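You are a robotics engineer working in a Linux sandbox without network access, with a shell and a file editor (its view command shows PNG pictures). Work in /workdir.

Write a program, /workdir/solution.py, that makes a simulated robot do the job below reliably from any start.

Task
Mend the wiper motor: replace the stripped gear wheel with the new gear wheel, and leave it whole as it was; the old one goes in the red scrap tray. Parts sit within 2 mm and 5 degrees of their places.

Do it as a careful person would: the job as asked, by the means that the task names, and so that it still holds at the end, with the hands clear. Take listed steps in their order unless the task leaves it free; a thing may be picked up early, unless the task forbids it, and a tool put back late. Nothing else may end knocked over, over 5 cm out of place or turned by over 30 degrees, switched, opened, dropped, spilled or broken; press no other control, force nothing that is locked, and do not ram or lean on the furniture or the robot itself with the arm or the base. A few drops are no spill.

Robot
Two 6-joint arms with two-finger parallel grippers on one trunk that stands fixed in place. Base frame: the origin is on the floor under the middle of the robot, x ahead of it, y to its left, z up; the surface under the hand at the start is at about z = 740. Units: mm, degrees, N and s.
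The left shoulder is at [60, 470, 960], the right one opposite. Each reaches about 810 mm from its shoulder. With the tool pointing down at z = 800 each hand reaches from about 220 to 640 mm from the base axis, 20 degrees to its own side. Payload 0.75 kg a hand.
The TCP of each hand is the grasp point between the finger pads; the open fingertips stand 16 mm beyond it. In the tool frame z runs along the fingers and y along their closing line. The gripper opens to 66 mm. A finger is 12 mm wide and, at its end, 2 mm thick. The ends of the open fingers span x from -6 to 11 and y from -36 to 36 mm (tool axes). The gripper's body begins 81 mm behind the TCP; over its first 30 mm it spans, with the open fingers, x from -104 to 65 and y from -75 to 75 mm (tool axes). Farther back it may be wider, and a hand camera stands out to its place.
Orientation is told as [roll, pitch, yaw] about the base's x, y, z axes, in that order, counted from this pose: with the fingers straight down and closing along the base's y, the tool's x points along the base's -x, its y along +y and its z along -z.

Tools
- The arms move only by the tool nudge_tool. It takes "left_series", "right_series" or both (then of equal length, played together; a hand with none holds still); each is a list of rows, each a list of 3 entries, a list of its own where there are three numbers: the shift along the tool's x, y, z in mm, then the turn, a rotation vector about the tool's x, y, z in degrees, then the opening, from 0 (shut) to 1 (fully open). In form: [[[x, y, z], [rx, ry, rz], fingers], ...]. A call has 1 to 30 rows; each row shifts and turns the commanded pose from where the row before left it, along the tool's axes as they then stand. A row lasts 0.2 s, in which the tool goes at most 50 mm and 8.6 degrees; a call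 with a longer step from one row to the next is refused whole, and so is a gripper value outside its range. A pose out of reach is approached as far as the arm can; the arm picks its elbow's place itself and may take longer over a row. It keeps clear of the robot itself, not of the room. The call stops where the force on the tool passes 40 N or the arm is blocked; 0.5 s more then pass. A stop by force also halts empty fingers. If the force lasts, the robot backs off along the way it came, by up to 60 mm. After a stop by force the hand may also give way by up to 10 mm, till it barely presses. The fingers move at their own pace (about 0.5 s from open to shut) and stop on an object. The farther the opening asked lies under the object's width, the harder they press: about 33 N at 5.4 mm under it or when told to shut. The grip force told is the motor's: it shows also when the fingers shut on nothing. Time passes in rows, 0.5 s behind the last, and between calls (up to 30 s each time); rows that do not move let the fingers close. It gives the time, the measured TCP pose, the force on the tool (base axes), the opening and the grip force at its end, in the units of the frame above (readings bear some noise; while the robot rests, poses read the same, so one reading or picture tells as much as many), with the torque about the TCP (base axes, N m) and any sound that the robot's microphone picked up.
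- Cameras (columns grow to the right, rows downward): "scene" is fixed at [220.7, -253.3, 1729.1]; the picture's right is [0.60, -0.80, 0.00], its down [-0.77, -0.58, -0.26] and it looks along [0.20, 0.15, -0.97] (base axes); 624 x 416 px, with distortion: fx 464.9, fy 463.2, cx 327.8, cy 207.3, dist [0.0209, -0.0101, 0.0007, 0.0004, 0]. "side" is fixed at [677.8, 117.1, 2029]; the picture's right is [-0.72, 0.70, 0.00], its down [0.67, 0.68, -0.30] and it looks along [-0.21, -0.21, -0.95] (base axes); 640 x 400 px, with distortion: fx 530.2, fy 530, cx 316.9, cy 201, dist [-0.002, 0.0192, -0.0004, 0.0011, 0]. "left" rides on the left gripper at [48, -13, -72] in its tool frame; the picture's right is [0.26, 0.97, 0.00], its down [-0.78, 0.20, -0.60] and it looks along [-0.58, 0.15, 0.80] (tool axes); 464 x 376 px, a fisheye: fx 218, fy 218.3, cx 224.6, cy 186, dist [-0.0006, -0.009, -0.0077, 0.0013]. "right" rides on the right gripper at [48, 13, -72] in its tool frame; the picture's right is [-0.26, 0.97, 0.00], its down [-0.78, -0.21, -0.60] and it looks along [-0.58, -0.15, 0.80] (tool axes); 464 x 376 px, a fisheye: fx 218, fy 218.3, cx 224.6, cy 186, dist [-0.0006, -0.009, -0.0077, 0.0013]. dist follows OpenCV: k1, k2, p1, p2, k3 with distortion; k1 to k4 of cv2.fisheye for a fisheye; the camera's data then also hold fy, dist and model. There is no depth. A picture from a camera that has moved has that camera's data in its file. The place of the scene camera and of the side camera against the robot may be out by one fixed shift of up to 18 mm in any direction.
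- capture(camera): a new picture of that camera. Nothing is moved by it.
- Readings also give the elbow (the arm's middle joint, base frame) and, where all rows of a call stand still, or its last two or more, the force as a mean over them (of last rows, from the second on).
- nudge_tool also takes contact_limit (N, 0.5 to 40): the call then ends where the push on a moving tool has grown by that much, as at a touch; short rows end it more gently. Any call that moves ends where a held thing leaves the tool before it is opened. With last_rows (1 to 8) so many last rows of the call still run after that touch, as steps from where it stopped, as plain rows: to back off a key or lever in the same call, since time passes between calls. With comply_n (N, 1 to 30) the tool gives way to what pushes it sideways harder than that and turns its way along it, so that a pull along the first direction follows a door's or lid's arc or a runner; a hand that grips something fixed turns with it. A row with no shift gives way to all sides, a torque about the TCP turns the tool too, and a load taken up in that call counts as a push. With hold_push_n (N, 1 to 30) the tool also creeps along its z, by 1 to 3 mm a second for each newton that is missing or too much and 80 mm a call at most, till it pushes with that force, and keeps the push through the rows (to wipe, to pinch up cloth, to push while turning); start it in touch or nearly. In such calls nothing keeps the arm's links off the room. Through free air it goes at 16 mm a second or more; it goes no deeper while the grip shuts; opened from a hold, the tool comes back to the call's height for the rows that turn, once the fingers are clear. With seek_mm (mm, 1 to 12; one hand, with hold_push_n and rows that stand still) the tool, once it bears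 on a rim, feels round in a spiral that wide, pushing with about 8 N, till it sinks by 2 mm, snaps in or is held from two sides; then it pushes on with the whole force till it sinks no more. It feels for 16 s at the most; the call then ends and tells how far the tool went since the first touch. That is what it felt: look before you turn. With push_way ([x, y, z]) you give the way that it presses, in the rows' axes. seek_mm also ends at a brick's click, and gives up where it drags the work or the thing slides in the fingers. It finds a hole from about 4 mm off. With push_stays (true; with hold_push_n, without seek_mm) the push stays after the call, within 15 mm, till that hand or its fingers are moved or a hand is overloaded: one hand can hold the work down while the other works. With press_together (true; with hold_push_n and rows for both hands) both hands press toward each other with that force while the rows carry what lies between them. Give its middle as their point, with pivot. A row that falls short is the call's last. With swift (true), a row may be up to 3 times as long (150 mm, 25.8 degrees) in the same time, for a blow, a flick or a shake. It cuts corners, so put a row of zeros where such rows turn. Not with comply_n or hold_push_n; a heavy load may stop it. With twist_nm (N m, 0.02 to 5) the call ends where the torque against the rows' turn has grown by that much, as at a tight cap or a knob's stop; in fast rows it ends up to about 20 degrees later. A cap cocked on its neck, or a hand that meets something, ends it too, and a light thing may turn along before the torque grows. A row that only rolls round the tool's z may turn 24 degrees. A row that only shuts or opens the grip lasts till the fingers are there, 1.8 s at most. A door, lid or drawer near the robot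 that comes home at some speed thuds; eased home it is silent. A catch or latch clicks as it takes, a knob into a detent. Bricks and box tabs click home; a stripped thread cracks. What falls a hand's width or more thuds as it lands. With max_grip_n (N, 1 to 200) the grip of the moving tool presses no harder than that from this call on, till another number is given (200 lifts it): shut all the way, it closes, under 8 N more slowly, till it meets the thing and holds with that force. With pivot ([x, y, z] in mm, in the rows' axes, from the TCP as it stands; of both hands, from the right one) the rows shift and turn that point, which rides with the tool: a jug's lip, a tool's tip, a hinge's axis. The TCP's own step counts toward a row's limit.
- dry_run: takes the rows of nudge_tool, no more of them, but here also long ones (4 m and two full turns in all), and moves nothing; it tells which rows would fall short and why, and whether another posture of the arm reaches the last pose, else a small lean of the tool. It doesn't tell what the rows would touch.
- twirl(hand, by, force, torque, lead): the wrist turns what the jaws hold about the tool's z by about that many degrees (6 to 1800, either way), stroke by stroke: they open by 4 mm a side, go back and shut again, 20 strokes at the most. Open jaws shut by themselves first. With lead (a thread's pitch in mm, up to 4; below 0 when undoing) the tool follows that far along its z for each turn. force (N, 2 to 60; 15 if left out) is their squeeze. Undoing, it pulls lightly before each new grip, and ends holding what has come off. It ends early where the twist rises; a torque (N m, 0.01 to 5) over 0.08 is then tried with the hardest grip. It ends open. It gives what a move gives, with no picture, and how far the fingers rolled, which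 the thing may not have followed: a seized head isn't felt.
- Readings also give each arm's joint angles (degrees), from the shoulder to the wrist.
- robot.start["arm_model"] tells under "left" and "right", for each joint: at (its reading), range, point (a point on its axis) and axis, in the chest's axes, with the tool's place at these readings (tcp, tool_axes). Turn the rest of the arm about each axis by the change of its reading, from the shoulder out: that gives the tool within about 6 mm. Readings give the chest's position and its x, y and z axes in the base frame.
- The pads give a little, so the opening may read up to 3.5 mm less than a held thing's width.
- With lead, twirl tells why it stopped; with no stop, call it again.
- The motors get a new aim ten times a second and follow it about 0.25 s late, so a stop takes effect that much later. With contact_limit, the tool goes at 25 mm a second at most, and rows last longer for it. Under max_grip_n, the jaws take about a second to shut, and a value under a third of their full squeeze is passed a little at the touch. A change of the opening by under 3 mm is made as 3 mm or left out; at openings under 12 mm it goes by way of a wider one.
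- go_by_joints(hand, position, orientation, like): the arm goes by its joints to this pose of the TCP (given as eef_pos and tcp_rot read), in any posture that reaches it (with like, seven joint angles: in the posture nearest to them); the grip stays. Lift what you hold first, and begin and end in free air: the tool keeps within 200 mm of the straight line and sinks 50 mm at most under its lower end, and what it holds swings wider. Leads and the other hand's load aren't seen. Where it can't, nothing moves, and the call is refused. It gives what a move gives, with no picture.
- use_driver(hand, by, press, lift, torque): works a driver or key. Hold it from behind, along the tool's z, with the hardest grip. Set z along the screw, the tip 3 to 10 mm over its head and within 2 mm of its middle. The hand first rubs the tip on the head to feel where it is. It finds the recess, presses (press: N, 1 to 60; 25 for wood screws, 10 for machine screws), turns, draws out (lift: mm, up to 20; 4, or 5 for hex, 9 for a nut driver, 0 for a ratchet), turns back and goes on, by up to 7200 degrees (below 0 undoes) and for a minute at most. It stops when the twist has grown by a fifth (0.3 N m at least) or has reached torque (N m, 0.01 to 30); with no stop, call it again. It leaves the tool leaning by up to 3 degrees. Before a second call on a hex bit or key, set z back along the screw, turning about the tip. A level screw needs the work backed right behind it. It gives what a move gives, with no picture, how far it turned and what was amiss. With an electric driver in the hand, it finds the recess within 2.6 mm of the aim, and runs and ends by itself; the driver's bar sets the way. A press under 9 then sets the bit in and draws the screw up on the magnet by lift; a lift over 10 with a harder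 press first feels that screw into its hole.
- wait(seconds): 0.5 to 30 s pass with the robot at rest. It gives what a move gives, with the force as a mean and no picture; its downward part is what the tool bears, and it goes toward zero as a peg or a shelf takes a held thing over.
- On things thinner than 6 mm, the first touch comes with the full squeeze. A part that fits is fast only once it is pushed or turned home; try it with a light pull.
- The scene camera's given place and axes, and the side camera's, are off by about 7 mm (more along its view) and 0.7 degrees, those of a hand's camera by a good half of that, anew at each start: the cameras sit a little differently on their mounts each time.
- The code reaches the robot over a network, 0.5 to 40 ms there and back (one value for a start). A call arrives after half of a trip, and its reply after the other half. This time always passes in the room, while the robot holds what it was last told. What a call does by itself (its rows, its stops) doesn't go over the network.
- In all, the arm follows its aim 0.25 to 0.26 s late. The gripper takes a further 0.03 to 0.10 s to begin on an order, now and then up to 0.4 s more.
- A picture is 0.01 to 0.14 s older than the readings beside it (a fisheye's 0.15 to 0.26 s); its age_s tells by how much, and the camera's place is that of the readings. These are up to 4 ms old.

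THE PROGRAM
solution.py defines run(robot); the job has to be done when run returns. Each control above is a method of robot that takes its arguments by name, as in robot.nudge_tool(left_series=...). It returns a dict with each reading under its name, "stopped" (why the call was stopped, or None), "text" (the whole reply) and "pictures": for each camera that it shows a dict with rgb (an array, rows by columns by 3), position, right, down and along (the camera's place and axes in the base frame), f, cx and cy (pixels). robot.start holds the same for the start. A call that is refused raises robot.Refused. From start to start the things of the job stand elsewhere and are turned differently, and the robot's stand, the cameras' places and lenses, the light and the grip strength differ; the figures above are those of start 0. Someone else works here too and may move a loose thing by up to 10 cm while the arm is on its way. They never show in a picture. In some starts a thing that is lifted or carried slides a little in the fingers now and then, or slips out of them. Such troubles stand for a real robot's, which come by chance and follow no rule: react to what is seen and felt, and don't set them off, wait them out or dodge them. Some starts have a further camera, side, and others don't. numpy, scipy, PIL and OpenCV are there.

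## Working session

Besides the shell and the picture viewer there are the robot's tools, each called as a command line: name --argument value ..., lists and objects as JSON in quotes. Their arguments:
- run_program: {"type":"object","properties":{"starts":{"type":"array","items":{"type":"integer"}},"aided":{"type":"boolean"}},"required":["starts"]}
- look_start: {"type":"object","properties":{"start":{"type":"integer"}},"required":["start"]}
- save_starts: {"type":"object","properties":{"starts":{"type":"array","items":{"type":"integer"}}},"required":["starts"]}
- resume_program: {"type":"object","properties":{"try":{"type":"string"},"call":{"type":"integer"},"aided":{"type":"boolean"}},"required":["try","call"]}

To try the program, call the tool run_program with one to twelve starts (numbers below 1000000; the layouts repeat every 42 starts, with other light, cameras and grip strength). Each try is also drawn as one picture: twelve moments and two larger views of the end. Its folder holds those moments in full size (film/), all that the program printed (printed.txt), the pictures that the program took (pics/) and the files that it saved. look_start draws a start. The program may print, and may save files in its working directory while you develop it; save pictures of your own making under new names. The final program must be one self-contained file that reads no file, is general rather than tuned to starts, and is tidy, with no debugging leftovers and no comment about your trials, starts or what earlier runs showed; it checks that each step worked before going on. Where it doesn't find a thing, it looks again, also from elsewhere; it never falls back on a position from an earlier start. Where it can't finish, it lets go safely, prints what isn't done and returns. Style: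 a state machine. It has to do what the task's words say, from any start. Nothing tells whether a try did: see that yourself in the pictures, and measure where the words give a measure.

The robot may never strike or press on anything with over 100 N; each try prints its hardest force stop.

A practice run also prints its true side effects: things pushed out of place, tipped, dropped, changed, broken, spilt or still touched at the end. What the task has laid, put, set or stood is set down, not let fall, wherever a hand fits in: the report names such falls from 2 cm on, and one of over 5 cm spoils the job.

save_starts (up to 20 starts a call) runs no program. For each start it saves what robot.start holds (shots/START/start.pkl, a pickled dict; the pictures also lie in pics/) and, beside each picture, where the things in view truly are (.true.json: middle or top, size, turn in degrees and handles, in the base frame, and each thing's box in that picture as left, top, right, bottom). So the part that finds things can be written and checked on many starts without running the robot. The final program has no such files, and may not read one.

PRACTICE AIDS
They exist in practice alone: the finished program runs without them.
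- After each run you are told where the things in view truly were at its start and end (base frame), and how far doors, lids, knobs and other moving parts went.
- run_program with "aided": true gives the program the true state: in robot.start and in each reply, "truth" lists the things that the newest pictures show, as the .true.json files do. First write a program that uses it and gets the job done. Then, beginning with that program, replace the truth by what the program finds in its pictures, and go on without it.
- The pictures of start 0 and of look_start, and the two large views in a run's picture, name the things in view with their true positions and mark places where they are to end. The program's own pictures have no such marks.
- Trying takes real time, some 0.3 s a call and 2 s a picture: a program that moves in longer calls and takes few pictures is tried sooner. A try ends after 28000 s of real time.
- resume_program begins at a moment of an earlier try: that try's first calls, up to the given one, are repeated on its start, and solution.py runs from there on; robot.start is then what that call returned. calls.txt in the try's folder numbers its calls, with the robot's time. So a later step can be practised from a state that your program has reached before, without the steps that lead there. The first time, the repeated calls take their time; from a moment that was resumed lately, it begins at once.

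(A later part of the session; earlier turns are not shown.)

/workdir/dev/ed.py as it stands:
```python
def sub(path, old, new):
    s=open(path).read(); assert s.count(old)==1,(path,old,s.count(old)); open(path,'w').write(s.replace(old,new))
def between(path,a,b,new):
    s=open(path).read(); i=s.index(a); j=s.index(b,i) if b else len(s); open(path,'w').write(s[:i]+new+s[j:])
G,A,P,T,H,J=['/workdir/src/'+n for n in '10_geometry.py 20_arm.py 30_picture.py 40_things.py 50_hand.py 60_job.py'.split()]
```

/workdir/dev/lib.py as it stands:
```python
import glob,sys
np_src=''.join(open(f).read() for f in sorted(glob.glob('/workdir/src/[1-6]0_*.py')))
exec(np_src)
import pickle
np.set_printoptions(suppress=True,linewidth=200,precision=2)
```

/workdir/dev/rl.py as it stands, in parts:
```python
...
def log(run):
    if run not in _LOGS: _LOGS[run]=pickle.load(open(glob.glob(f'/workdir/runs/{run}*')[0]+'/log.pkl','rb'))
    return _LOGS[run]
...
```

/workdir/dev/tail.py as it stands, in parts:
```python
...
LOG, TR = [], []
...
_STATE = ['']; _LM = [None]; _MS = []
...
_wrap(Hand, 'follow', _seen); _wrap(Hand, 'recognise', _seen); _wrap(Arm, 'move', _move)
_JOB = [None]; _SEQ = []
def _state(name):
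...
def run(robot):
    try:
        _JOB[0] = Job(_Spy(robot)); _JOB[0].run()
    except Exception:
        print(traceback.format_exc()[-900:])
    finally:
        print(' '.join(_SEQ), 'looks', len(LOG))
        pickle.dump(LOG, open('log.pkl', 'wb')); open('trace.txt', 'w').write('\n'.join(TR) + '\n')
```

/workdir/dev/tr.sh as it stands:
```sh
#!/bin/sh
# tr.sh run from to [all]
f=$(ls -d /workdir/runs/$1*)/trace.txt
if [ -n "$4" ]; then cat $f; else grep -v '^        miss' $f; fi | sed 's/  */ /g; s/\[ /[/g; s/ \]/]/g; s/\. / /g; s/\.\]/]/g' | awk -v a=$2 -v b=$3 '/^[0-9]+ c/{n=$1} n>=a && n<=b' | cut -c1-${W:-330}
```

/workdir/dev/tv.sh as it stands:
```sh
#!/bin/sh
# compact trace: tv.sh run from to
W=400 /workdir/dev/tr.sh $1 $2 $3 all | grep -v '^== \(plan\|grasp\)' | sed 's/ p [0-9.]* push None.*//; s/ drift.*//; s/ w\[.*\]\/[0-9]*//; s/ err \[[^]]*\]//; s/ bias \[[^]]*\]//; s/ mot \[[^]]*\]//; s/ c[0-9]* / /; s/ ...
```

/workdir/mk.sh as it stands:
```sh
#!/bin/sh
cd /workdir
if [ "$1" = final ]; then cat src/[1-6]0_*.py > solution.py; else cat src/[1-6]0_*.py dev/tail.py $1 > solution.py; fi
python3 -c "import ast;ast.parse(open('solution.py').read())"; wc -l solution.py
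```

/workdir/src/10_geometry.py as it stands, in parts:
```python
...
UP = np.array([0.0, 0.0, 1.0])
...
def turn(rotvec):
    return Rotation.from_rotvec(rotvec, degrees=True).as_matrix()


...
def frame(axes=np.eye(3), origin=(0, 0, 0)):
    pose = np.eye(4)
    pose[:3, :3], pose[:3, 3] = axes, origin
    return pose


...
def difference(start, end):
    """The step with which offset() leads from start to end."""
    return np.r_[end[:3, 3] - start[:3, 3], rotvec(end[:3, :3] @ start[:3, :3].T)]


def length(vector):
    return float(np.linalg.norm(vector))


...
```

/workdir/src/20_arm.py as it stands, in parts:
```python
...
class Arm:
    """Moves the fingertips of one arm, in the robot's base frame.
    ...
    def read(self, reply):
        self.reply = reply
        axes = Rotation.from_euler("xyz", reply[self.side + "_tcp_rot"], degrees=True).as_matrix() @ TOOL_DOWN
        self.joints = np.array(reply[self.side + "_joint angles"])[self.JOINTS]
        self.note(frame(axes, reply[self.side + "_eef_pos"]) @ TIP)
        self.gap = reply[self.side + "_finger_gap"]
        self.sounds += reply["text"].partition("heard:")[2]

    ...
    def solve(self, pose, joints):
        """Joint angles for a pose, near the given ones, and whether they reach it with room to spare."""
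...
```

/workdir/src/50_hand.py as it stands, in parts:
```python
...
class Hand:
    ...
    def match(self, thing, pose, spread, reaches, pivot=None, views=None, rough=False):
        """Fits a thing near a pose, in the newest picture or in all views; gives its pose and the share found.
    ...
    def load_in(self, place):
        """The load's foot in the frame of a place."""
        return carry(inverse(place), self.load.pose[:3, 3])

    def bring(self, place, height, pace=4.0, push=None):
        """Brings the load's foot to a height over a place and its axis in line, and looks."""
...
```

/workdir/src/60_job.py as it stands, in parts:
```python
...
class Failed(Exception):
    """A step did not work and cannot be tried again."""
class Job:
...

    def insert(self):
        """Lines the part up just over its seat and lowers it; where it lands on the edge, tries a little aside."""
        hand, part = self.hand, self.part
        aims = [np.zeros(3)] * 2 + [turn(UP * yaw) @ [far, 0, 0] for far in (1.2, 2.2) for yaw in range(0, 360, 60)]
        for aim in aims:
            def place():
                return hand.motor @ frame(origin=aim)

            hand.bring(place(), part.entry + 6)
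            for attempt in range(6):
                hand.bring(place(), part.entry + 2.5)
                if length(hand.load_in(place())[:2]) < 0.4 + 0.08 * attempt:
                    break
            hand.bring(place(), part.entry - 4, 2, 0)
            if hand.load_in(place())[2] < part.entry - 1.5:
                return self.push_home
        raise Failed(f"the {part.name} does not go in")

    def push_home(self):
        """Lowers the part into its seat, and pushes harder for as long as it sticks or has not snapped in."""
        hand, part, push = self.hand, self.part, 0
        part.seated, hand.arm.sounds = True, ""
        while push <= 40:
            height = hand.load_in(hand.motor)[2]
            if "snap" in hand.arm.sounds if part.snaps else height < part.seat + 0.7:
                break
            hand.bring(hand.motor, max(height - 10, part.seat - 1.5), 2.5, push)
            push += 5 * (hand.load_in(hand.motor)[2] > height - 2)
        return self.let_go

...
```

run_program --starts '[37,25,8,12,13,14]' --aided true

```text
start 37: the program ran to its end; ended at 400 s after 311 calls; force stops 0; side effects: none; picture: runs/020_start37/film.png
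truly, at the start (base frame, mm): new gear wheel middle [334.0, -306.0, 761.0], turned 116.0 degrees; gear case cover middle [377.0, 9.0, 805.0], turned -90.0 degrees; scrap top [457.0, -215.0, 756.0], turned -90.0 degrees; red scrap tray middle [457.0, -215.0, 767.0], turned -90.0 degrees; wiper motor middle [392.0, -37.0, 778.0], turned -90.0 degrees; yellow work board middle [402.0, -10.0, 761.0], turned -90.0 degrees
truly, at the end (base frame, mm): new gear wheel middle [378.0, 10.0, 783.0], turned -99.0 degrees; gear case cover middle [378.0, 10.0, 805.0], turned -92.0 degrees; stripped gear wheel middle [456.0, -215.0, 783.0], turned -121.0 degrees; scrap top [457.0, -215.0, 756.0], turned -90.0 degrees; wiper motor middle [392.0, -36.0, 778.0], turned -91.0 degrees; yellow work board middle [402.0, -10.0, 761.0], turned -90.0 degrees; red scrap tray middle [457.0, -215.0, 767.0], turned -90.0 degrees; wiper motor leaflet middle [764.0, 18.0, 873.0], turned -78.0 degrees
done: the motor is mended and the old wheel is scrapped
appr:cov park:cov appr:con park:con appr:str scra:str appr:new inse:new appr:con inse:con appr:cov inse:cov with:cov looks 138

start 25: the program ran to its end; ended at 295 s after 230 calls; force stops 0; side effects: none; picture: runs/020_start25/film.png
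truly, at the start (base frame, mm): new gear wheel middle [326.0, -232.0, 779.0], turned -160.0 degrees; gear case cover middle [427.0, -41.0, 805.0], turned -90.0 degrees; scrap top [469.0, -270.0, 756.0], turned 10.0 degrees; wiper motor middle [442.0, -87.0, 778.0], turned -90.0 degrees; yellow work board middle [452.0, -60.0, 761.0], turned -90.0 degrees; red scrap tray middle [469.0, -270.0, 767.0], turned 10.0 degrees
truly, at the end (base frame, mm): new gear wheel middle [427.0, -41.0, 783.0], turned -150.0 degrees; gear case cover middle [427.0, -41.0, 805.0], turned -89.0 degrees; stripped gear wheel middle [468.0, -270.0, 783.0], turned -109.0 degrees; scrap top [469.0, -270.0, 756.0], turned 10.0 degrees; wiper motor middle [441.0, -87.0, 778.0], turned -90.0 degrees; yellow work board middle [452.0, -60.0, 761.0], turned -90.0 degrees; red scrap tray middle [469.0, -270.0, 767.0], turned 10.0 degrees; wiper motor leaflet middle [795.0, -69.0, 873.0], turned -69.0 degrees
done: the motor is mended and the old wheel is scrapped
appr:cov park:cov appr:con park:con appr:str scra:str appr:new inse:new appr:con inse:con appr:cov inse:cov with:cov looks 99

start 8: the program ran to its end; ended at 367 s after 291 calls; force stops 0; side effects: none; picture: runs/020_start8/film.png
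truly, at the start (base frame, mm): new gear wheel middle [319.0, -273.0, 779.0], turned -21.0 degrees; gear case cover middle [377.0, 9.0, 805.0], turned -90.0 degrees; scrap top [457.0, -215.0, 756.0], turned -90.0 degrees; wiper motor middle [392.0, -37.0, 778.0], turned -90.0 degrees; yellow work board middle [402.0, -10.0, 761.0], turned -90.0 degrees; red scrap tray middle [457.0, -215.0, 767.0], turned -90.0 degrees
truly, at the end (base frame, mm): new gear wheel middle [378.0, 10.0, 783.0], turned -5.0 degrees; gear case cover middle [378.0, 10.0, 805.0], turned -89.0 degrees; stripped gear wheel middle [456.0, -213.0, 783.0], turned -120.0 degrees; scrap top [457.0, -215.0, 756.0], turned -90.0 degrees; wiper motor middle [392.0, -36.0, 778.0], turned -91.0 degrees; yellow work board middle [402.0, -10.0, 761.0], turned -90.0 degrees; red scrap tray middle [457.0, -215.0, 767.0], turned -90.0 degrees; wiper motor leaflet middle [767.0, -15.0, 873.0], turned -103.0 degrees
stopped: stopped in row 11 (right hand): the held thing left the tool; the commanded pose is now the measured one
done: the motor is mended and the old wheel is scrapped
appr:cov park:cov appr:con park:con appr:str scra:str appr:new inse:new appr:con inse:con appr:cov reco:cov appr:cov inse:cov with:cov looks 127

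start 12: the program ran to its end; ended at 314 s after 242 calls; force stops 0; side effects: none; picture: runs/020_start12/film.png
truly, at the start (base frame, mm): new gear wheel middle [294.0, -198.0, 779.0], turned -134.0 degrees; gear case cover middle [377.0, 9.0, 805.0], turned -90.0 degrees; scrap top [457.0, -215.0, 756.0], turned -90.0 degrees; wiper motor middle [392.0, -37.0, 778.0], turned -90.0 degrees; yellow work board middle [402.0, -10.0, 761.0], turned -90.0 degrees; red scrap tray middle [457.0, -215.0, 767.0], turned -90.0 degrees; wiper motor leaflet middle [732.0, -30.0, 873.0], turned -83.0 degrees
truly, at the end (base frame, mm): new gear wheel middle [378.0, 10.0, 783.0], turned -124.0 degrees; gear case cover middle [378.0, 10.0, 805.0], turned -92.0 degrees; stripped gear wheel middle [456.0, -215.0, 783.0], turned -123.0 degrees; scrap top [457.0, -215.0, 756.0], turned -90.0 degrees; wiper motor middle [392.0, -36.0, 778.0], turned -91.0 degrees; yellow work board middle [402.0, -10.0, 761.0], turned -90.0 degrees; red scrap tray middle [457.0, -215.0, 767.0], turned -90.0 degrees; wiper motor leaflet middle [732.0, -30.0, 873.0], turned -83.0 degrees
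done: the motor is mended and the old wheel is scrapped
appr:cov park:cov appr:con park:con appr:str scra:str appr:new inse:new appr:con inse:con appr:cov inse:cov with:cov looks 104

start 13: the program ran to its end; ended at 317 s after 251 calls; force stops 0; side effects: none; picture: runs/020_start13/film.png
truly, at the start (base frame, mm): new gear wheel middle [322.0, -247.0, 779.0], turned 16.0 degrees; gear case cover middle [427.0, -41.0, 805.0], turned -90.0 degrees; scrap top [507.0, -265.0, 756.0], turned -90.0 degrees; wiper motor middle [442.0, -87.0, 778.0], turned -90.0 degrees; yellow work board middle [452.0, -60.0, 761.0], turned -90.0 degrees; red scrap tray middle [507.0, -265.0, 767.0], turned -90.0 degrees
truly, at the end (base frame, mm): new gear wheel middle [428.0, -39.0, 783.0], turned 25.0 degrees; gear case cover middle [427.0, -40.0, 805.0], turned -85.0 degrees; stripped gear wheel middle [509.0, -264.0, 783.0], turned -116.0 degrees; scrap top [507.0, -265.0, 756.0], turned -90.0 degrees; wiper motor middle [441.0, -86.0, 778.0], turned -91.0 degrees; yellow work board middle [452.0, -60.0, 761.0], turned -90.0 degrees; red scrap tray middle [507.0, -265.0, 767.0], turned -90.0 degrees; wiper motor leaflet middle [760.0, -58.0, 873.0], turned -102.0 degrees
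done: the motor is mended and the old wheel is scrapped
appr:cov park:cov appr:con park:con appr:str scra:str appr:new inse:new appr:con inse:con appr:cov inse:cov with:cov looks 110

start 14: the program ran to its end; ended at 308 s after 239 calls; force stops 0; side effects: none; picture: runs/020_start14/film.png
truly, at the start (base frame, mm): new gear wheel middle [308.0, -256.0, 779.0], turned 150.0 degrees; gear case cover middle [377.0, 9.0, 805.0], turned -90.0 degrees; scrap top [457.0, -215.0, 756.0], turned -90.0 degrees; wiper motor middle [392.0, -37.0, 778.0], turned -90.0 degrees; yellow work board middle [402.0, -10.0, 761.0], turned -90.0 degrees; red scrap tray middle [457.0, -215.0, 767.0], turned -90.0 degrees; wiper motor leaflet middle [736.0, -34.0, 873.0], turned -105.0 degrees
truly, at the end (base frame, mm): new gear wheel middle [376.0, 9.0, 783.0], turned 172.0 degrees; gear case cover middle [377.0, 9.0, 805.0], turned -87.0 degrees; stripped gear wheel middle [456.0, -216.0, 783.0], turned -123.0 degrees; scrap top [457.0, -215.0, 756.0], turned -90.0 degrees; wiper motor middle [391.0, -37.0, 778.0], turned -90.0 degrees; yellow work board middle [402.0, -10.0, 761.0], turned -90.0 degrees; red scrap tray middle [457.0, -215.0, 767.0], turned -90.0 degrees; wiper motor leaflet middle [736.0, -34.0, 873.0], turned -105.0 degrees
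done: the motor is mended and the old wheel is scrapped
appr:cov park:cov appr:con park:con appr:str scra:str appr:new inse:new appr:con inse:con appr:cov inse:cov with:cov looks 104
```

```bash
cd /workdir && cat > dev/stat.py <<'E'
import sys,glob,re,collections
for d in sorted(sum([glob.glob(f'/workdir/runs/{a}*') for a in sys.argv[1:]],[])):
    try: L=open(d+'/trace.txt').read().split('\n')
    except Exception: continue
    out=[]; cur=None; n=0; push=0; homes=[]
    for l in L+['== end x']:
        if l.startswith('== '):
            if cur and n and (cur[0] in('grasp','insert','push_home','draw_out','find_things','check') and (n>1 or cur[0]!='check') or n>3): out.append(f"{cur[0][:2]}{n}"+(f"/{push:.0f}" if abs(push)>5.5 else ''))
            w=l.split(); cur=(w[1],w[2]); n=0; push=0
            if w[1]=='approach': out.append('|'+w[2][:3])
        elif re.match(r'\d+ c\d+',l): n+=1
        elif (m:=re.search(r'push (-?[\d.]+)',l)) and l.startswith('        miss'): push=max(push,float(m[1]),key=abs)
        elif 'HOME' in l:
            m=re.search(r'(True|False) ([\d.]+) \[(.*)\] ([\d.]+)',l); v=[float(x) for x in m[3].split()]
            out.append(f"H{m[1][0]}({m[2]},{(v[0]**2+v[1]**2)**.5:.1f},{v[2]:.1f},{m[4]})")
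    print(d.split('/')[-1][4:].replace('start',''),' '.join(out))
E
python3 dev/stat.py 019 020
python3 - <<'E'
exec(open('/workdir/dev/rl.py').read())
for run in ('020_start13','019_start10'):
  last=None
  for i,e in enumerate(log(run)):
    t=[t for t in e['truth'] or [] if 'cover' in t['name']]
    if t:
        y=[v for k,v in t[0].items() if 'turn' in k or 'yaw' in k]
        if y!=last: print(run,i,e['tag'],y,end='; ')
        last=y
  print()
E
```

```text
10 fi4 |cov gr5 dr2 ch2 |con gr5 dr4 |str gr4 dr5 sc5 |new gr3 in8 pu3 HT(1.0,0.2,-0.6,0.5) |con gr6 in7 pu2 HT(0.93,0.6,-0.0,0.6) |cov gr6 in4 pu4/10 HT(0.87,0.5,0.3,0.9)
11 fi4 |cov gr4 dr2 |con gr5 dr3 |str gr5 dr7 sc4 |new gr3 in8 pu3 HT(0.98,0.2,-0.0,0.6) |con gr6 in3 pu2 HT(0.8,0.5,0.2,0.7) |cov gr6 in8 pu3/10 HT(0.92,0.4,0.4,0.4)
25 
37 fi4 |cov gr6 dr6/-20 |con gr3 dr3 |str gr5 dr5 sc4 |new |new |new |new |new |new ap5 |new |new |new |new |new |new gr1 |new |new |new |new |new gr1 |new |new |new
8 
9 fi6 |cov gr3 dr2 |con gr3 dr3 |str gr4 dr4 sc4 |new gr4 in8 pu4 HT(1.0,0.4,0.1,0.6) |con gr5 in21 pu3 HT(0.8,0.8,0.4,0.1) |cov gr5 in5 pu3/10 HT(0.96,0.5,0.4,0.4)
12 fi4 |cov gr6 dr2 |con gr3 dr3 |str gr3 dr8 sc4 |new gr5 in3 pu3 HT(1.0,0.0,0.1,0.6) |con gr5 in6 pu2 HT(0.79,0.5,-0.2,0.1) |cov gr5 in8 pu4/15 HT(1.0,0.3,0.2,0.2)
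13 fi4 |cov gr3 dr5/-15 |con gr3 dr3 |str gr7 dr8 sc5 |new gr3 in4 pu3 HT(0.98,0.8,-0.6,0.4) |con gr7 in8 pu2 HT(0.8,0.4,0.3,0.2) |cov gr4 in7 pu4/15 HT(0.92,0.4,0.5,0.7)
14 fi4 |cov gr5 dr2 |con gr3 dr4 |str gr3 dr7 sc4 |new gr5 in5 pu3 HT(1.0,0.1,0.1,0.6) |con gr6 in4 pu2 HT(0.78,0.3,0.1,0.2) |cov gr5 in8 pu3/10 HT(0.99,0.3,0.2,0.5)
25 fi4 |cov gr3 dr2 |con gr3 dr3 |str gr4 dr5 sc5 |new gr5 in5 pu4 HT(0.98,0.3,-0.3,0.4) |con gr5 in8 pu2 HT(0.84,0.2,0.0,0.1) |cov gr4 in4 pu3/10 HT(1.0,0.3,0.2,0.6)
37 fi7 |cov gr5 dr7/-10 |con gr3 dr4 |str gr5 dr5 sc4 |new gr7 in13 pu3 HT(0.97,0.3,0.3,0.4) |con gr6 in8 pu2 HT(0.82,0.7,0.2,0.3) |cov gr4 in21 pu4/15 HT(0.97,0.5,0.3,1.2)
8 fi4 |cov gr6 dr6/-20 |con gr3 dr4 |str gr4 dr6 sc4 |new gr3 in3 pu3 HT(1.0,0.5,-0.3,0.6) |con gr6 in11 pu4/10 HT(0.78,0.8,0.2,0.0) |cov gr8 ch2 |cov gr4 in8 pu5/20 HT(0.95,0.4,0.3,0.6)
020_start13 0 find_motor [-90.0]; 020_start13 16 park [-86.0]; 020_start13 107 push_home [-85.0]; 
019_start10 0 find_motor [-90.0]; 019_start10 14 park [-79.0]; 019_start10 15 check [-82.0]; 019_start10 97 insert [-83.0]; 019_start10 98 insert [-82.0]; 019_start10 100 insert [-83.0]; 
```

```bash
cd /workdir && dev/tv.sh 020_start37 112 136 | cut -c1-215; python3 - <<'E'
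exec(open('/workdir/dev/rl.py').read())
for i,e in enumerate(log('020_start13')):
    t=[t for t in e['truth'] or [] if 'cover' in t['name']]; p=e['poses']['cover']
    if t and p is not None and (12<i<20 or i in(92,96,100,104)): print(i,e['tag'],[v for k,v in t[0].items() if 'turn' in k],round(np.degrees(np.arctan2(p[1,0],p[0,0])),1),round(np.degrees(np.arctan2(-e['tip'][1,0],-e['tip'][0,0])),1),end='; ')
E
```

```text
112 insert tip [1.5 2.6 818.6] lm 0.93/76 F [2.4 1.9 1] g 37.0 cov foot [0.7 1.4 25.3] ax [-0.1 0.4] hold [0.7 0.3 -2.8] [-15.9 -0.2] [('cov', 0.82)] g[377, 10, 818]/1
113 insert tip [1.2 2 814.9] lm 0.92/73 F [-0.5 -1.9 0.3] g 37.0 cov foot [0.7 1.1 21.6] ax [0.3 0.2] hold [0.3 0.2 -2.8] [-16.5 -0.3] [('cov', 0.85)] g[377, 9, 814]/2 miss [0.3 0.5 0.7 0.1 0 0.1]
114 insert tip [0.2 -0.4 812.8] lm 0.94/70 F [1.4 2.2 -0.5] g 37.0 cov foot [-0.2 -1.2 19.5] ax [0.1 0.2] hold [0.2 0.2 -2.7] [-16.5 -0.3] [('cov', 0.82)] g[376, 7, 812]/1 miss [0.5 -1.3 -1.3 -0.1 -0.1 0]
115 insert tip [0.3 1 814.1] lm 0.93/75 F [2 2.7 0.8] g 37.0 cov foot [-0.1 0.2 20.8] ax [-0.2 -0.4] hold [0.3 0.2 -2.7] [-16.5 -0.3] [('cov', 0.85)] g[376, 8, 812]/2 miss [-0.6 -0.4 -0.5 0.2 0 0.2]
116 insert tip [-0.4 0.7 811.1] lm 0.95/68 F [0.1 -0.9 2.9] g 37.0 cov foot [-0.7 -0.1 17.6] ax [-0.4 -0.1] hold [0.2 0.3 -2.6] [-16.5 -0.2] [('cov', 0.79)] g[376, 8, 810]/2 miss [0.2 0.6 4.7 0.3 -0.3 0] p 2 push -0
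117 insert tip [-1.1 -1.1 817.2] lm 0.96/75 F [-2.8 -4 -2.2] g 37.0 cov foot [-1.7 -2 23.9] ax [0.1 0.3] hold [0.3 0.2 -2.8] [-16.4 -0.3] [('cov', 0.87)] g[375, 7, 816]/2 miss [-1.8 -1.7 -0.3 -0.3 0.2 0]
118 insert tip [0.3 1.3 816.1] lm 0.91/71 F [-1.6 -3.5 0] g 37.0 cov foot [-0.3 0.6 22.8] ax [0.1 -0.3] hold [0.3 0.2 -2.8] [-16.4 -0.2] [('cov', 0.87)] g[376, 9, 815]/2 miss [-0 -0.4 2.3 0.2 0 -0.1]
119 insert tip [0.7 2.6 815] lm 0.93/74 F [-0.3 -1.4 -1.2] g 37.0 cov foot [0.2 1.8 21.7] ax [-0.1 0] hold [0.3 0.2 -2.8] [-16.4 -0.3] [('cov', 0.85)] g[377, 10, 814]/2 miss [-0.1 1.5 1.1 -0.1 -0.1 0]
120 insert tip [-1.2 -0 812] lm 0.95/66 F [-0.3 -0.2 0.4] g 37.0 cov foot [-1.8 -0.9 18.6] ax [-0.1 -0.1] hold [0.4 0.2 -2.8] [-16.1 -0.2] [('cov', 0.8)] g[375, 7, 811]/2 miss [-1.5 -0.8 -1.9 -0.1 0.1 -0.3]
121 insert tip [-1.6 -0.4 813.1] lm 0.94/66 F [-0.4 -0.4 0.2] g 37.0 cov foot [-2.5 -1.8 19.3] ax [-0.7 -1.2] hold [1.4 0.3 -2.6] [-14.5 -0.1] [('cov', 0.89)] g[375, 7, 812]/2 miss [-1.8 -1.2 -0.9 -0.2 0.2 0.1]
122 insert tip [0.6 2.5 816.9] lm 0.94/74 F [-1.5 -2 -0.3] g 37.0 cov foot [-0.4 1.2 23.6] ax [0.8 1.2] hold [0.6 0.3 -2.8] [-15.8 -0.1] [('cov', 0.8)] g[377, 10, 816]/2 miss [-0.3 0.6 2.5 -0 0 0.2]
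123 insert tip [2.3 1.7 812.3] lm 0.92/72 F [0.1 0.2 -0.5] g 37.0 cov foot [1.8 0.8 19] ax [0.3 0.2] hold [0.3 0.2 -2.7] [-16.4 -0.3] [('cov', 0.85)] g[378, 9, 811]/2 miss [1.3 0.2 -1.8 0.1 -0.1 0.1]
124 insert tip [3.7 3.3 812.7] lm 0.91/77 F [1.2 1.5 5.7] g 37.0 cov foot [3.3 2.5 19.4] ax [-0.2 -0.5] hold [0.2 0.2 -2.7] [-16.5 -0.3] [('cov', 0.8)] g[380, 11, 811]/1 miss [4 2.4 5 0.7 -0.4 -0] p 2 push -0
125 insert tip [1.7 0.8 815.7] lm 0.91/76 F [-0.7 -0.8 0.3] g 37.0 cov foot [0.9 -0.5 22.4] ax [0.8 1.5] hold [0.3 0.2 -2.7] [-18 -0.3] [('cov', 0.83)] g[378, 8, 815]/2 miss [-0.3 -0.3 -1.2 -0 0.2 0.1]
126 insert tip [4.7 1.9 814.6] lm 0.90/76 F [1.2 1.2 -0.9] g 37.0 cov foot [4.1 1 21.3] ax [-0.2 -0.1] hold [0.3 0.2 -2.7] [-18 -0.2] [('cov', 0.78)] g[381, 9, 814]/2 miss [3 0.4 0.8 0.1 -0.3 -0]
127 insert tip [0.2 3.2 813.6] lm 0.92/71 F [-0.8 -1.3 0] g 37.0 cov foot [-0.5 2.3 20.1] ax [0.1 -0.1] hold [0.3 0.2 -2.7] [-18 -0.2] [('cov', 0.85)] g[376, 10, 813]/2 miss [-1.8 1.8 -0.4 0 0.1 0]
128 insert tip [1.5 0.3 813.3] lm 0.92/74 F [0.4 1.2 0] g 37.0 cov foot [0.8 -0.7 19.9] ax [0.2 0.4] hold [0.2 0.3 -2.7] [-18 -0.2] [('cov', 0.83)] g[377, 7, 812]/2 miss [-0.1 -0.6 -0.8 -0.3 0.2 -0]
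129 insert tip [0.4 -1.7 815.5] lm 0.94/74 F [1.4 1.6 0.2] g 37.0 cov foot [-0.4 -2.6 22.1] ax [0 0.4] hold [0.2 0.3 -2.7] [-18 -0.2] [('cov', 0.78)] g[376, 5, 814]/2 miss [-1.1 -2.6 1.4 -0.2 0.1 -0]
130 insert tip [1.5 -0.5 815.9] lm 0.93/75 F [-3.4 -4.8 -0.6] g 37.0 cov foot [0.8 -1.4 22.5] ax [-0.1 -0.1] hold [0.3 0.3 -2.7] [-17.9 -0.2] [('cov', 0.78)] g[377, 6, 815]/2 miss [-0.1 -1.7 2 -0.1 -0.1 -0.1]
131 insert tip [2.1 1 814.7] lm 0.93/76 F [-1.6 -2.3 0.2] g 37.0 cov foot [1.3 0 21.3] ax [0.3 0.3] hold [0.3 0.2 -2.7] [-18 -0.3] [('cov', 0.82)] g[379, 8, 814]/2 miss [1 0.1 0.7 -0.1 -0 0]
132 insert tip [2.7 3.2 810.1] lm 0.86/67 F [-1.6 0.2 7.1] g 37.0 cov foot [1.9 2.3 16.7] ax [-0.8 -0.8] hold [0.3 0.2 -2.7] [-17.5 -0.1] [('cov', 0.82)] g[379, 11, 810]/2 miss [0.7 2.8 3.1 0.4 -0.1 -0.1] p 2 push -
== push_home cover t 380.0
133 push_home tip [1.6 2.8 809] lm 0.92/66 F [-2.3 -3.7 5.6] g 37.0 cov foot [0.4 1.7 15.6] ax [-0 -0.4] hold [0.3 0.2 -2.7] [-17.5 -0.1] [] g[378, 11, 808]/3 miss [0.8 1.5 4.7 0.4 -0.1 -0.1] p 2.5 push -0
134 push_home tip [1.9 2.4 807.8] lm 0.90/62 F [-3.1 -4.9 3.6] g 37.0 cov foot [0.6 1.1 14.4] ax [-0.2 -0.4] hold [0.3 0.2 -2.7] [-17.5 -0.1] [] g[378, 10, 807]/4 miss [1.1 1 3.8 0.3 -0.2 0.1] p 2.5 push 4
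135 push_home tip [2.4 3 806] lm 0.91/62 F [-4.9 -5.3 8.9] g 37.0 cov foot [0.9 1.6 12.6] ax [-0.2 -0.3] hold [0.3 0.2 -2.7] [-17.5 -0.1] [] g[378, 11, 806]/2 miss [1.3 1.6 2.2 0.3 -0.2 0.1] p 2.5 push 9
 REPLY 305 heard: snap
136 push_home tip [2 2.9 805.2] lm 0.92/61 F [-2.3 -1.7 2.8] g 37.0 cov foot [0.4 1.2 11.8] ax [-0.3 -0.3] hold [0.3 0.2 -2.7] [-17.5 -0.1] [] g[378, 10, 805]/1 miss [0.4 1 1.5 0.2 -0.3 0.3] p 2.5 push 14
== let_go cover t 391.1
== check cover t 397.3 miss [2.3 1 -1.5 0.2 -0 0]
13 draw_out [] -0.1 49.5; 14 draw_out [] -0.3 49.4; 15 draw_out [] -0.3 49.3; 16 park [] -0.4 49.4; 17 park [] -0.2 49.6; 18 park [] -0.3 49.4; 19 check [] -0.3 48.3; 92 grasp [] -0.3 49.5; 96 pick_up [] -0.4 49.4; 100 insert [] 0.3 49.5; 104 insert [] 1.0 49.8; 
```

```bash
cd /workdir && python3 - <<'E'
exec(open('dev/ed.py').read())
between(J,"    def insert(self):","    def push_home(self):",'''    def insert(self):
        """Lines the part up just over its seat and lowers it; where it lands though well aimed, aims a little aside."""
        hand, part = self.hand, self.part
        aims = [np.zeros(3)] * 3 + [turn(UP * yaw) @ [1.3, 0, 0] for yaw in range(0, 720, 72)]
        for _ in range(len(aims)):
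            aim = frame(origin=aims[0])
            hand.bring(hand.motor @ aim, part.entry + 6)
            for attempt in range(6):
                hand.bring(hand.motor @ aim, part.entry + 2.5)
                if length(hand.load_in(hand.motor @ aim)[:2]) < 0.5 + 0.1 * attempt:
                    break
            hand.bring(hand.motor @ aim, part.entry - 4, 2, 0)
            x, y, z = hand.load_in(hand.motor @ aim)
            if z < part.entry - 1.5:
                return self.push_home
            if np.hypot(x, y) < 0.9:
                aims.pop(0)
        raise Failed(f"the {part.name} does not go in")

''')
sub('dev/tail.py',"_JOB = [None]; _SEQ = []",'''_JOB = [None]; _SEQ = []; MOVES = []
_mv = Arm.move
def _logged(s, goal, pace=25.0, push=None):
    d = dict(side=s.side, q0=s.joints - s.bias, goal=s.solve(goal, s.joints)[0] - s.bias, drift=s.drift.copy(), heave=s.heave, pace=pace, push=push, tag=_STATE[0], c0=s.solve(s.command, s.joints)[0], reach=length((goal[:3, 3] - s.shoulder)[:2]), way=difference(s.pose, goal))
    _mv(s, goal, pace, push)
    d.update(q1=s.joints - s.bias, miss=difference(goal, s.pose), c1=s.solve(s.command, s.joints)[0], F=s.reply[s.side + '_contact_force']); MOVES.append(d)
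Arm.move = _logged''')
sub('dev/tail.py',"pickle.dump(LOG, open('log.pkl', 'wb'));","pickle.dump(LOG, open('log.pkl', 'wb')); pickle.dump(MOVES, open('moves.pkl', 'wb'));")
E
./mk.sh; df -h /workdir | tail -1; du -sh runs
```

```text
1528 solution.py
/dev/vda        252G  3.5G   78G   5% /
1.9G	runs
```

run_program --starts '[15,16,17,19,20,21,22,23,24,26,27,28]' --aided true

```text
start 15: the program ran to its end; ended at 165 s after 119 calls; force stops 0; side effects: none; picture: runs/021_start15/film.png
truly, at the start (base frame, mm): new gear wheel middle [228.0, -44.0, 779.0], turned 161.0 degrees; gear case cover middle [327.0, 9.0, 805.0], turned -90.0 degrees; scrap top [407.0, -215.0, 756.0], turned -90.0 degrees; red scrap tray middle [407.0, -215.0, 767.0], turned -90.0 degrees; wiper motor middle [342.0, -37.0, 778.0], turned -90.0 degrees; yellow work board middle [352.0, -10.0, 761.0], turned -90.0 degrees; wiper motor leaflet middle [719.0, -24.0, 873.0], turned -93.0 degrees
truly, at the end (base frame, mm): new gear wheel middle [228.0, -44.0, 779.0], turned 161.0 degrees; contact disc middle [279.0, -110.0, 758.0], turned -90.0 degrees; gear case cover middle [252.0, 84.0, 762.0], turned -60.0 degrees; stripped gear wheel middle [406.0, -214.0, 783.0], turned -110.0 degrees; scrap top [407.0, -215.0, 756.0], turned -90.0 degrees; wiper motor middle [342.0, -37.0, 778.0], turned -90.0 degrees; yellow work board middle [352.0, -10.0, 761.0], turned -90.0 degrees; red scrap tray middle [407.0, -215.0, 767.0], turned -90.0 degrees
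cannot go on (OutOfReach): [-100.  -53.  752.]
not done: the new gear wheel is not in its place; the contact disc is not in its place; the cover is not in its place
appr:cov park:cov appr:con park:con appr:str scra:str appr:new give:new with:new looks 50

start 16: the program ran to its end; ended at 362 s after 271 calls; force stops 0; side effects: none; picture: runs/021_start16/film.png
truly, at the start (base frame, mm): new gear wheel middle [332.0, -228.0, 779.0], turned -80.0 degrees; gear case cover middle [377.0, 9.0, 805.0], turned -90.0 degrees; scrap top [457.0, -215.0, 756.0], turned -90.0 degrees; wiper motor middle [392.0, -37.0, 778.0], turned -90.0 degrees; yellow work board middle [402.0, -10.0, 761.0], turned -90.0 degrees; red scrap tray middle [457.0, -215.0, 767.0], turned -90.0 degrees
truly, at the end (base frame, mm): new gear wheel middle [377.0, 8.0, 783.0], turned -59.0 degrees; gear case cover middle [377.0, 8.0, 805.0], turned -92.0 degrees; stripped gear wheel middle [455.0, -215.0, 783.0], turned -118.0 degrees; scrap top [457.0, -216.0, 756.0], turned -90.0 degrees; wiper motor middle [391.0, -38.0, 778.0], turned -91.0 degrees; yellow work board middle [402.0, -11.0, 761.0], turned -90.0 degrees; red scrap tray middle [457.0, -216.0, 767.0], turned -90.0 degrees; wiper motor leaflet middle [765.0, -60.0, 873.0], turned -87.0 degrees
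stopped: stopped in row 11 (right hand): the arm was blocked; the commanded pose is now the measured one
done: the motor is mended and the old wheel is scrapped
appr:cov reco:cov appr:cov park:cov appr:con park:con appr:str scra:str appr:new inse:new appr:con inse:con appr:cov inse:cov with:cov looks 116

start 17: the program ran to its end; ended at 362 s after 280 calls; force stops 0; side effects: none; picture: runs/021_start17/film.png
truly, at the start (base frame, mm): new gear wheel middle [304.0, -213.0, 779.0], turned 21.0 degrees; gear case cover middle [377.0, 9.0, 805.0], turned -90.0 degrees; scrap top [457.0, -215.0, 756.0], turned -90.0 degrees; wiper motor middle [392.0, -37.0, 778.0], turned -90.0 degrees; yellow work board middle [402.0, -10.0, 761.0], turned -90.0 degrees; red scrap tray middle [457.0, -215.0, 767.0], turned -90.0 degrees; wiper motor leaflet middle [735.0, -45.0, 873.0], turned -92.0 degrees
truly, at the end (base frame, mm): new gear wheel middle [377.0, 9.0, 783.0], turned 30.0 degrees; gear case cover middle [377.0, 9.0, 805.0], turned -89.0 degrees; stripped gear wheel middle [458.0, -212.0, 783.0], turned -120.0 degrees; scrap top [457.0, -215.0, 756.0], turned -90.0 degrees; wiper motor middle [391.0, -37.0, 778.0], turned -90.0 degrees; yellow work board middle [402.0, -10.0, 761.0], turned -90.0 degrees; red scrap tray middle [457.0, -215.0, 767.0], turned -90.0 degrees; wiper motor leaflet middle [735.0, -45.0, 873.0], turned -92.0 degrees
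stopped: stopped in row 8 (right hand): the held thing left the tool; the commanded pose is now the measured one
done: the motor is mended and the old wheel is scrapped
appr:cov park:cov appr:con park:con appr:str reco:str appr:str scra:str appr:new inse:new appr:con inse:con appr:cov inse:cov with:cov looks 123

start 19: the program ran to its end; ended at 335 s after 209 calls; force stops 0; side effects: none; picture: runs/021_start19/film.png
truly, at the start (base frame, mm): new gear wheel middle [343.0, -75.0, 779.0], turned 87.0 degrees; gear case cover middle [427.0, 9.0, 805.0], turned -90.0 degrees; scrap top [507.0, -215.0, 756.0], turned -90.0 degrees; wiper motor middle [442.0, -37.0, 778.0], turned -90.0 degrees; red scrap tray middle [507.0, -215.0, 767.0], turned -90.0 degrees; yellow work board middle [452.0, -10.0, 761.0], turned -90.0 degrees
truly, at the end (base frame, mm): new gear wheel middle [420.0, 6.0, 804.0], turned 93.0 degrees; contact disc middle [341.0, 50.0, 758.0], turned -100.0 degrees; gear case cover middle [399.0, -132.0, 762.0], turned -77.0 degrees; stripped gear wheel middle [505.0, -215.0, 783.0], turned -109.0 degrees; scrap top [507.0, -215.0, 756.0], turned -90.0 degrees; wiper motor middle [441.0, -37.0, 778.0], turned -90.0 degrees; yellow work board middle [452.0, -10.0, 761.0], turned -90.0 degrees; wiper motor leaflet middle [759.0, -62.0, 873.0], turned -85.0 degrees; red scrap tray middle [507.0, -215.0, 767.0], turned -90.0 degrees
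stopped: stopped in row 8 (right hand): the held thing left the tool; the commanded pose is now the measured one
cannot go on (Failed): the new gear wheel is not to be found
cannot go on (OutOfReach): [584.  32. 921.]
cannot go on (OutOfReach): [584.  32. 921.]
cannot go on (OutOfReach): [584.  32. 921.]
not done: the new gear wheel is not in its place; the contact disc is not in its place; the cover is not in its place
appr:cov park:cov appr:con park:con appr:str appr:str scra:str appr:new reco:new give:new with:new give:new with:new give:new with:new give:new looks 91

start 20: the program ran to its end; ended at 170 s after 116 calls; force stops 0; side effects: none; picture: runs/021_start20/film.png
truly, at the start (base frame, mm): new gear wheel middle [321.0, -9.0, 779.0], turned 66.0 degrees; gear case cover middle [427.0, 9.0, 805.0], turned -90.0 degrees; scrap top [507.0, -215.0, 756.0], turned -90.0 degrees; wiper motor middle [442.0, -37.0, 778.0], turned -90.0 degrees; yellow work board middle [452.0, -10.0, 761.0], turned -90.0 degrees; red scrap tray middle [507.0, -215.0, 767.0], turned -90.0 degrees
truly, at the end (base frame, mm): new gear wheel middle [351.0, 48.0, 778.0], turned -121.0 degrees; contact disc middle [403.0, -136.0, 758.0], turned -99.0 degrees; gear case cover middle [351.0, -75.0, 762.0], turned -90.0 degrees; stripped gear wheel middle [508.0, -215.0, 783.0], turned -110.0 degrees; scrap top [507.0, -215.0, 756.0], turned -90.0 degrees; wiper motor middle [442.0, -37.0, 778.0], turned -90.0 degrees; yellow work board middle [452.0, -10.0, 761.0], turned -90.0 degrees; red scrap tray middle [507.0, -215.0, 767.0], turned -90.0 degrees; wiper motor leaflet middle [750.0, -21.0, 873.0], turned -98.0 degrees
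cannot go on (OutOfReach): [-87.  18. 751.]
not done: the new gear wheel is not in its place; the contact disc is not in its place; the cover is not in its place
appr:cov park:cov appr:con park:con appr:str scra:str appr:new give:new with:new looks 48

start 21: the program ran to its end; ended at 307 s after 235 calls; force stops 0; side effects: none; picture: runs/021_start21/film.png
truly, at the start (base frame, mm): new gear wheel middle [341.0, -232.0, 779.0], turned 165.0 degrees; gear case cover middle [377.0, 9.0, 805.0], turned -90.0 degrees; scrap top [457.0, -215.0, 756.0], turned -90.0 degrees; wiper motor middle [392.0, -37.0, 778.0], turned -90.0 degrees; yellow work board middle [402.0, -10.0, 761.0], turned -90.0 degrees; red scrap tray middle [457.0, -215.0, 767.0], turned -90.0 degrees
truly, at the end (base frame, mm): new gear wheel middle [377.0, 9.0, 783.0], turned -167.0 degrees; gear case cover middle [377.0, 9.0, 805.0], turned -90.0 degrees; stripped gear wheel middle [457.0, -215.0, 783.0], turned -123.0 degrees; scrap top [457.0, -215.0, 756.0], turned -90.0 degrees; wiper motor middle [392.0, -37.0, 778.0], turned -90.0 degrees; yellow work board middle [402.0, -10.0, 761.0], turned -90.0 degrees; red scrap tray middle [457.0, -215.0, 767.0], turned -90.0 degrees; wiper motor leaflet middle [749.0, 32.0, 873.0], turned -77.0 degrees
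done: the motor is mended and the old wheel is scrapped
appr:cov park:cov appr:con park:con appr:str scra:str appr:new inse:new appr:con inse:con appr:cov inse:cov with:cov looks 102

start 22: the program ran to its end; ended at 357 s after 279 calls; force stops 0; side effects: none; picture: runs/021_start22/film.png
truly, at the start (base frame, mm): new gear wheel middle [334.0, -283.0, 779.0], turned 86.0 degrees; gear case cover middle [377.0, 9.0, 805.0], turned -90.0 degrees; scrap top [457.0, -215.0, 756.0], turned -90.0 degrees; red scrap tray middle [457.0, -215.0, 767.0], turned -90.0 degrees; wiper motor middle [392.0, -37.0, 778.0], turned -90.0 degrees; yellow work board middle [402.0, -10.0, 761.0], turned -90.0 degrees
truly, at the end (base frame, mm): new gear wheel middle [377.0, 9.0, 783.0], turned 115.0 degrees; gear case cover middle [378.0, 9.0, 805.0], turned -87.0 degrees; stripped gear wheel middle [455.0, -216.0, 783.0], turned -120.0 degrees; scrap top [457.0, -215.0, 756.0], turned -90.0 degrees; wiper motor middle [391.0, -37.0, 778.0], turned -91.0 degrees; yellow work board middle [402.0, -10.0, 761.0], turned -90.0 degrees; red scrap tray middle [457.0, -215.0, 767.0], turned -90.0 degrees; wiper motor leaflet middle [770.0, -11.0, 873.0], turned -78.0 degrees
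done: the motor is mended and the old wheel is scrapped
appr:cov park:cov appr:con park:con appr:str scra:str appr:new inse:new appr:con inse:con appr:cov inse:cov with:cov looks 123

start 23: the program ran to its end; ended at 339 s after 259 calls; force stops 0; side effects: none; picture: runs/021_start23/film.png
truly, at the start (base frame, mm): new gear wheel middle [346.0, -226.0, 779.0], turned -55.0 degrees; gear case cover middle [377.0, 9.0, 805.0], turned -90.0 degrees; scrap top [457.0, -215.0, 756.0], turned -90.0 degrees; red scrap tray middle [457.0, -215.0, 767.0], turned -90.0 degrees; wiper motor middle [392.0, -37.0, 778.0], turned -90.0 degrees; yellow work board middle [402.0, -10.0, 761.0], turned -90.0 degrees
truly, at the end (base frame, mm): new gear wheel middle [378.0, 9.0, 783.0], turned -32.0 degrees; gear case cover middle [378.0, 9.0, 805.0], turned -89.0 degrees; stripped gear wheel middle [455.0, -215.0, 783.0], turned -121.0 degrees; scrap top [457.0, -215.0, 756.0], turned -90.0 degrees; wiper motor middle [392.0, -37.0, 778.0], turned -91.0 degrees; yellow work board middle [402.0, -10.0, 761.0], turned -90.0 degrees; red scrap tray middle [457.0, -215.0, 767.0], turned -90.0 degrees; wiper motor leaflet middle [745.0, 45.0, 873.0], turned -74.0 degrees
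done: the motor is mended and the old wheel is scrapped
appr:cov park:cov appr:con appr:con park:con appr:str scra:str appr:new inse:new appr:con inse:con appr:cov inse:cov with:cov looks 111

start 24: the program ran to its end; ended at 375 s after 298 calls; force stops 0; side effects: none; picture: runs/021_start24/film.png
truly, at the start (base frame, mm): new gear wheel middle [341.0, -208.0, 779.0], turned -95.0 degrees; gear case cover middle [377.0, 9.0, 805.0], turned -90.0 degrees; scrap top [457.0, -215.0, 756.0], turned -90.0 degrees; wiper motor middle [392.0, -37.0, 778.0], turned -90.0 degrees; yellow work board middle [402.0, -10.0, 761.0], turned -90.0 degrees; red scrap tray middle [457.0, -215.0, 767.0], turned -90.0 degrees; wiper motor leaflet middle [734.0, 16.0, 873.0], turned -94.0 degrees
truly, at the end (base frame, mm): new gear wheel middle [378.0, 10.0, 783.0], turned -77.0 degrees; gear case cover middle [378.0, 9.0, 805.0], turned -91.0 degrees; stripped gear wheel middle [456.0, -213.0, 783.0], turned -125.0 degrees; scrap top [457.0, -215.0, 756.0], turned -90.0 degrees; wiper motor middle [392.0, -37.0, 778.0], turned -91.0 degrees; yellow work board middle [402.0, -10.0, 761.0], turned -90.0 degrees; red scrap tray middle [457.0, -215.0, 767.0], turned -90.0 degrees; wiper motor leaflet middle [734.0, 16.0, 873.0], turned -94.0 degrees
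stopped: stopped in row 7 (right hand): the held thing left the tool; the commanded pose is now the measured one
done: the motor is mended and the old wheel is scrapped
appr:cov park:cov appr:con park:con appr:str scra:str reco:str appr:str scra:str appr:new inse:new appr:con inse:con appr:cov inse:cov with:cov looks 131

start 26: the program ran to its end; ended at 77 s after 53 calls; force stops 0; side effects: none; picture: runs/021_start26/film.png
truly, at the start (base frame, mm): new gear wheel middle [335.0, -169.0, 779.0], turned 59.0 degrees; gear case cover middle [427.0, -41.0, 805.0], turned -90.0 degrees; scrap top [507.0, -265.0, 756.0], turned -90.0 degrees; wiper motor middle [442.0, -87.0, 778.0], turned -90.0 degrees; yellow work board middle [452.0, -60.0, 761.0], turned -90.0 degrees; red scrap tray middle [507.0, -265.0, 767.0], turned -90.0 degrees
truly, at the end (base frame, mm): new gear wheel middle [335.0, -169.0, 779.0], turned 60.0 degrees; contact disc middle [427.0, -40.0, 801.0], turned -91.0 degrees; gear case cover middle [352.0, 50.0, 762.0], turned -79.0 degrees; stripped gear wheel middle [427.0, -40.0, 783.0], turned -91.0 degrees; scrap top [507.0, -265.0, 756.0], turned -90.0 degrees; yellow work board middle [452.0, -60.0, 761.0], turned -90.0 degrees; wiper motor middle [441.0, -87.0, 778.0], turned -90.0 degrees; red scrap tray middle [507.0, -265.0, 767.0], turned -90.0 degrees
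cannot go on (OutOfReach): [350.  45. 830.]
cannot go on (OutOfReach): [350.  45. 830.]
cannot go on (OutOfReach): [350.  45. 830.]
cannot go on (OutOfReach): [350.  45. 830.]
not done: the new gear wheel is not in its place; the contact disc is not in its place; the cover is not in its place; the stripped gear wheel is not in the scrap tray
appr:cov park:cov appr:con give:con with:con give:con with:con give:con with:con give:con looks 22

start 27: the program ran to its end; ended at 222 s after 163 calls; force stops 0; side effects: none; picture: runs/021_start27/film.png
truly, at the start (base frame, mm): new gear wheel middle [323.0, -174.0, 779.0], turned 10.0 degrees; gear case cover middle [427.0, 9.0, 805.0], turned -90.0 degrees; scrap top [507.0, -215.0, 756.0], turned -90.0 degrees; wiper motor middle [442.0, -37.0, 778.0], turned -90.0 degrees; yellow work board middle [452.0, -10.0, 761.0], turned -90.0 degrees; red scrap tray middle [507.0, -215.0, 767.0], turned -90.0 degrees
truly, at the end (base frame, mm): new gear wheel middle [427.0, 10.0, 783.0], turned 10.0 degrees; contact disc middle [338.0, 44.0, 758.0], turned -90.0 degrees; gear case cover middle [349.0, -75.0, 762.0], turned -89.0 degrees; stripped gear wheel middle [505.0, -214.0, 783.0], turned -110.0 degrees; scrap top [507.0, -215.0, 756.0], turned -90.0 degrees; yellow work board middle [452.0, -10.0, 761.0], turned -90.0 degrees; wiper motor middle [441.0, -36.0, 778.0], turned -90.0 degrees; red scrap tray middle [507.0, -215.0, 767.0], turned -90.0 degrees; wiper motor leaflet middle [768.0, 15.0, 873.0], turned -81.0 degrees
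cannot go on (OutOfReach): [332.  54. 825.]
cannot go on (OutOfReach): [332.  54. 825.]
cannot go on (OutOfReach): [332.  54. 825.]
cannot go on (OutOfReach): [332.  54. 825.]
not done: the contact disc is not in its place; the cover is not in its place
appr:cov park:cov appr:con park:con appr:str scra:str appr:new inse:new appr:con give:con with:con give:con with:con give:con with:con give:con looks 70

start 28: the program ran to its end; ended at 312 s after 235 calls; force stops 0; side effects: none; picture: runs/021_start28/film.png
truly, at the start (base frame, mm): new gear wheel middle [320.0, -266.0, 779.0], turned -72.0 degrees; gear case cover middle [377.0, 9.0, 805.0], turned -90.0 degrees; scrap top [457.0, -215.0, 756.0], turned -90.0 degrees; wiper motor middle [392.0, -37.0, 778.0], turned -90.0 degrees; red scrap tray middle [457.0, -215.0, 767.0], turned -90.0 degrees; yellow work board middle [402.0, -10.0, 761.0], turned -90.0 degrees
truly, at the end (base frame, mm): new gear wheel middle [377.0, 9.0, 783.0], turned -49.0 degrees; gear case cover middle [377.0, 9.0, 805.0], turned -88.0 degrees; stripped gear wheel middle [456.0, -214.0, 783.0], turned -120.0 degrees; scrap top [457.0, -215.0, 756.0], turned -90.0 degrees; wiper motor middle [391.0, -37.0, 778.0], turned -90.0 degrees; yellow work board middle [402.0, -10.0, 761.0], turned -90.0 degrees; red scrap tray middle [457.0, -215.0, 767.0], turned -90.0 degrees; wiper motor leaflet middle [758.0, -3.0, 873.0], turned -101.0 degrees
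done: the motor is mended and the old wheel is scrapped
appr:cov park:cov appr:con park:con appr:str scra:str appr:new inse:new appr:con inse:con appr:cov inse:cov with:cov looks 102
```

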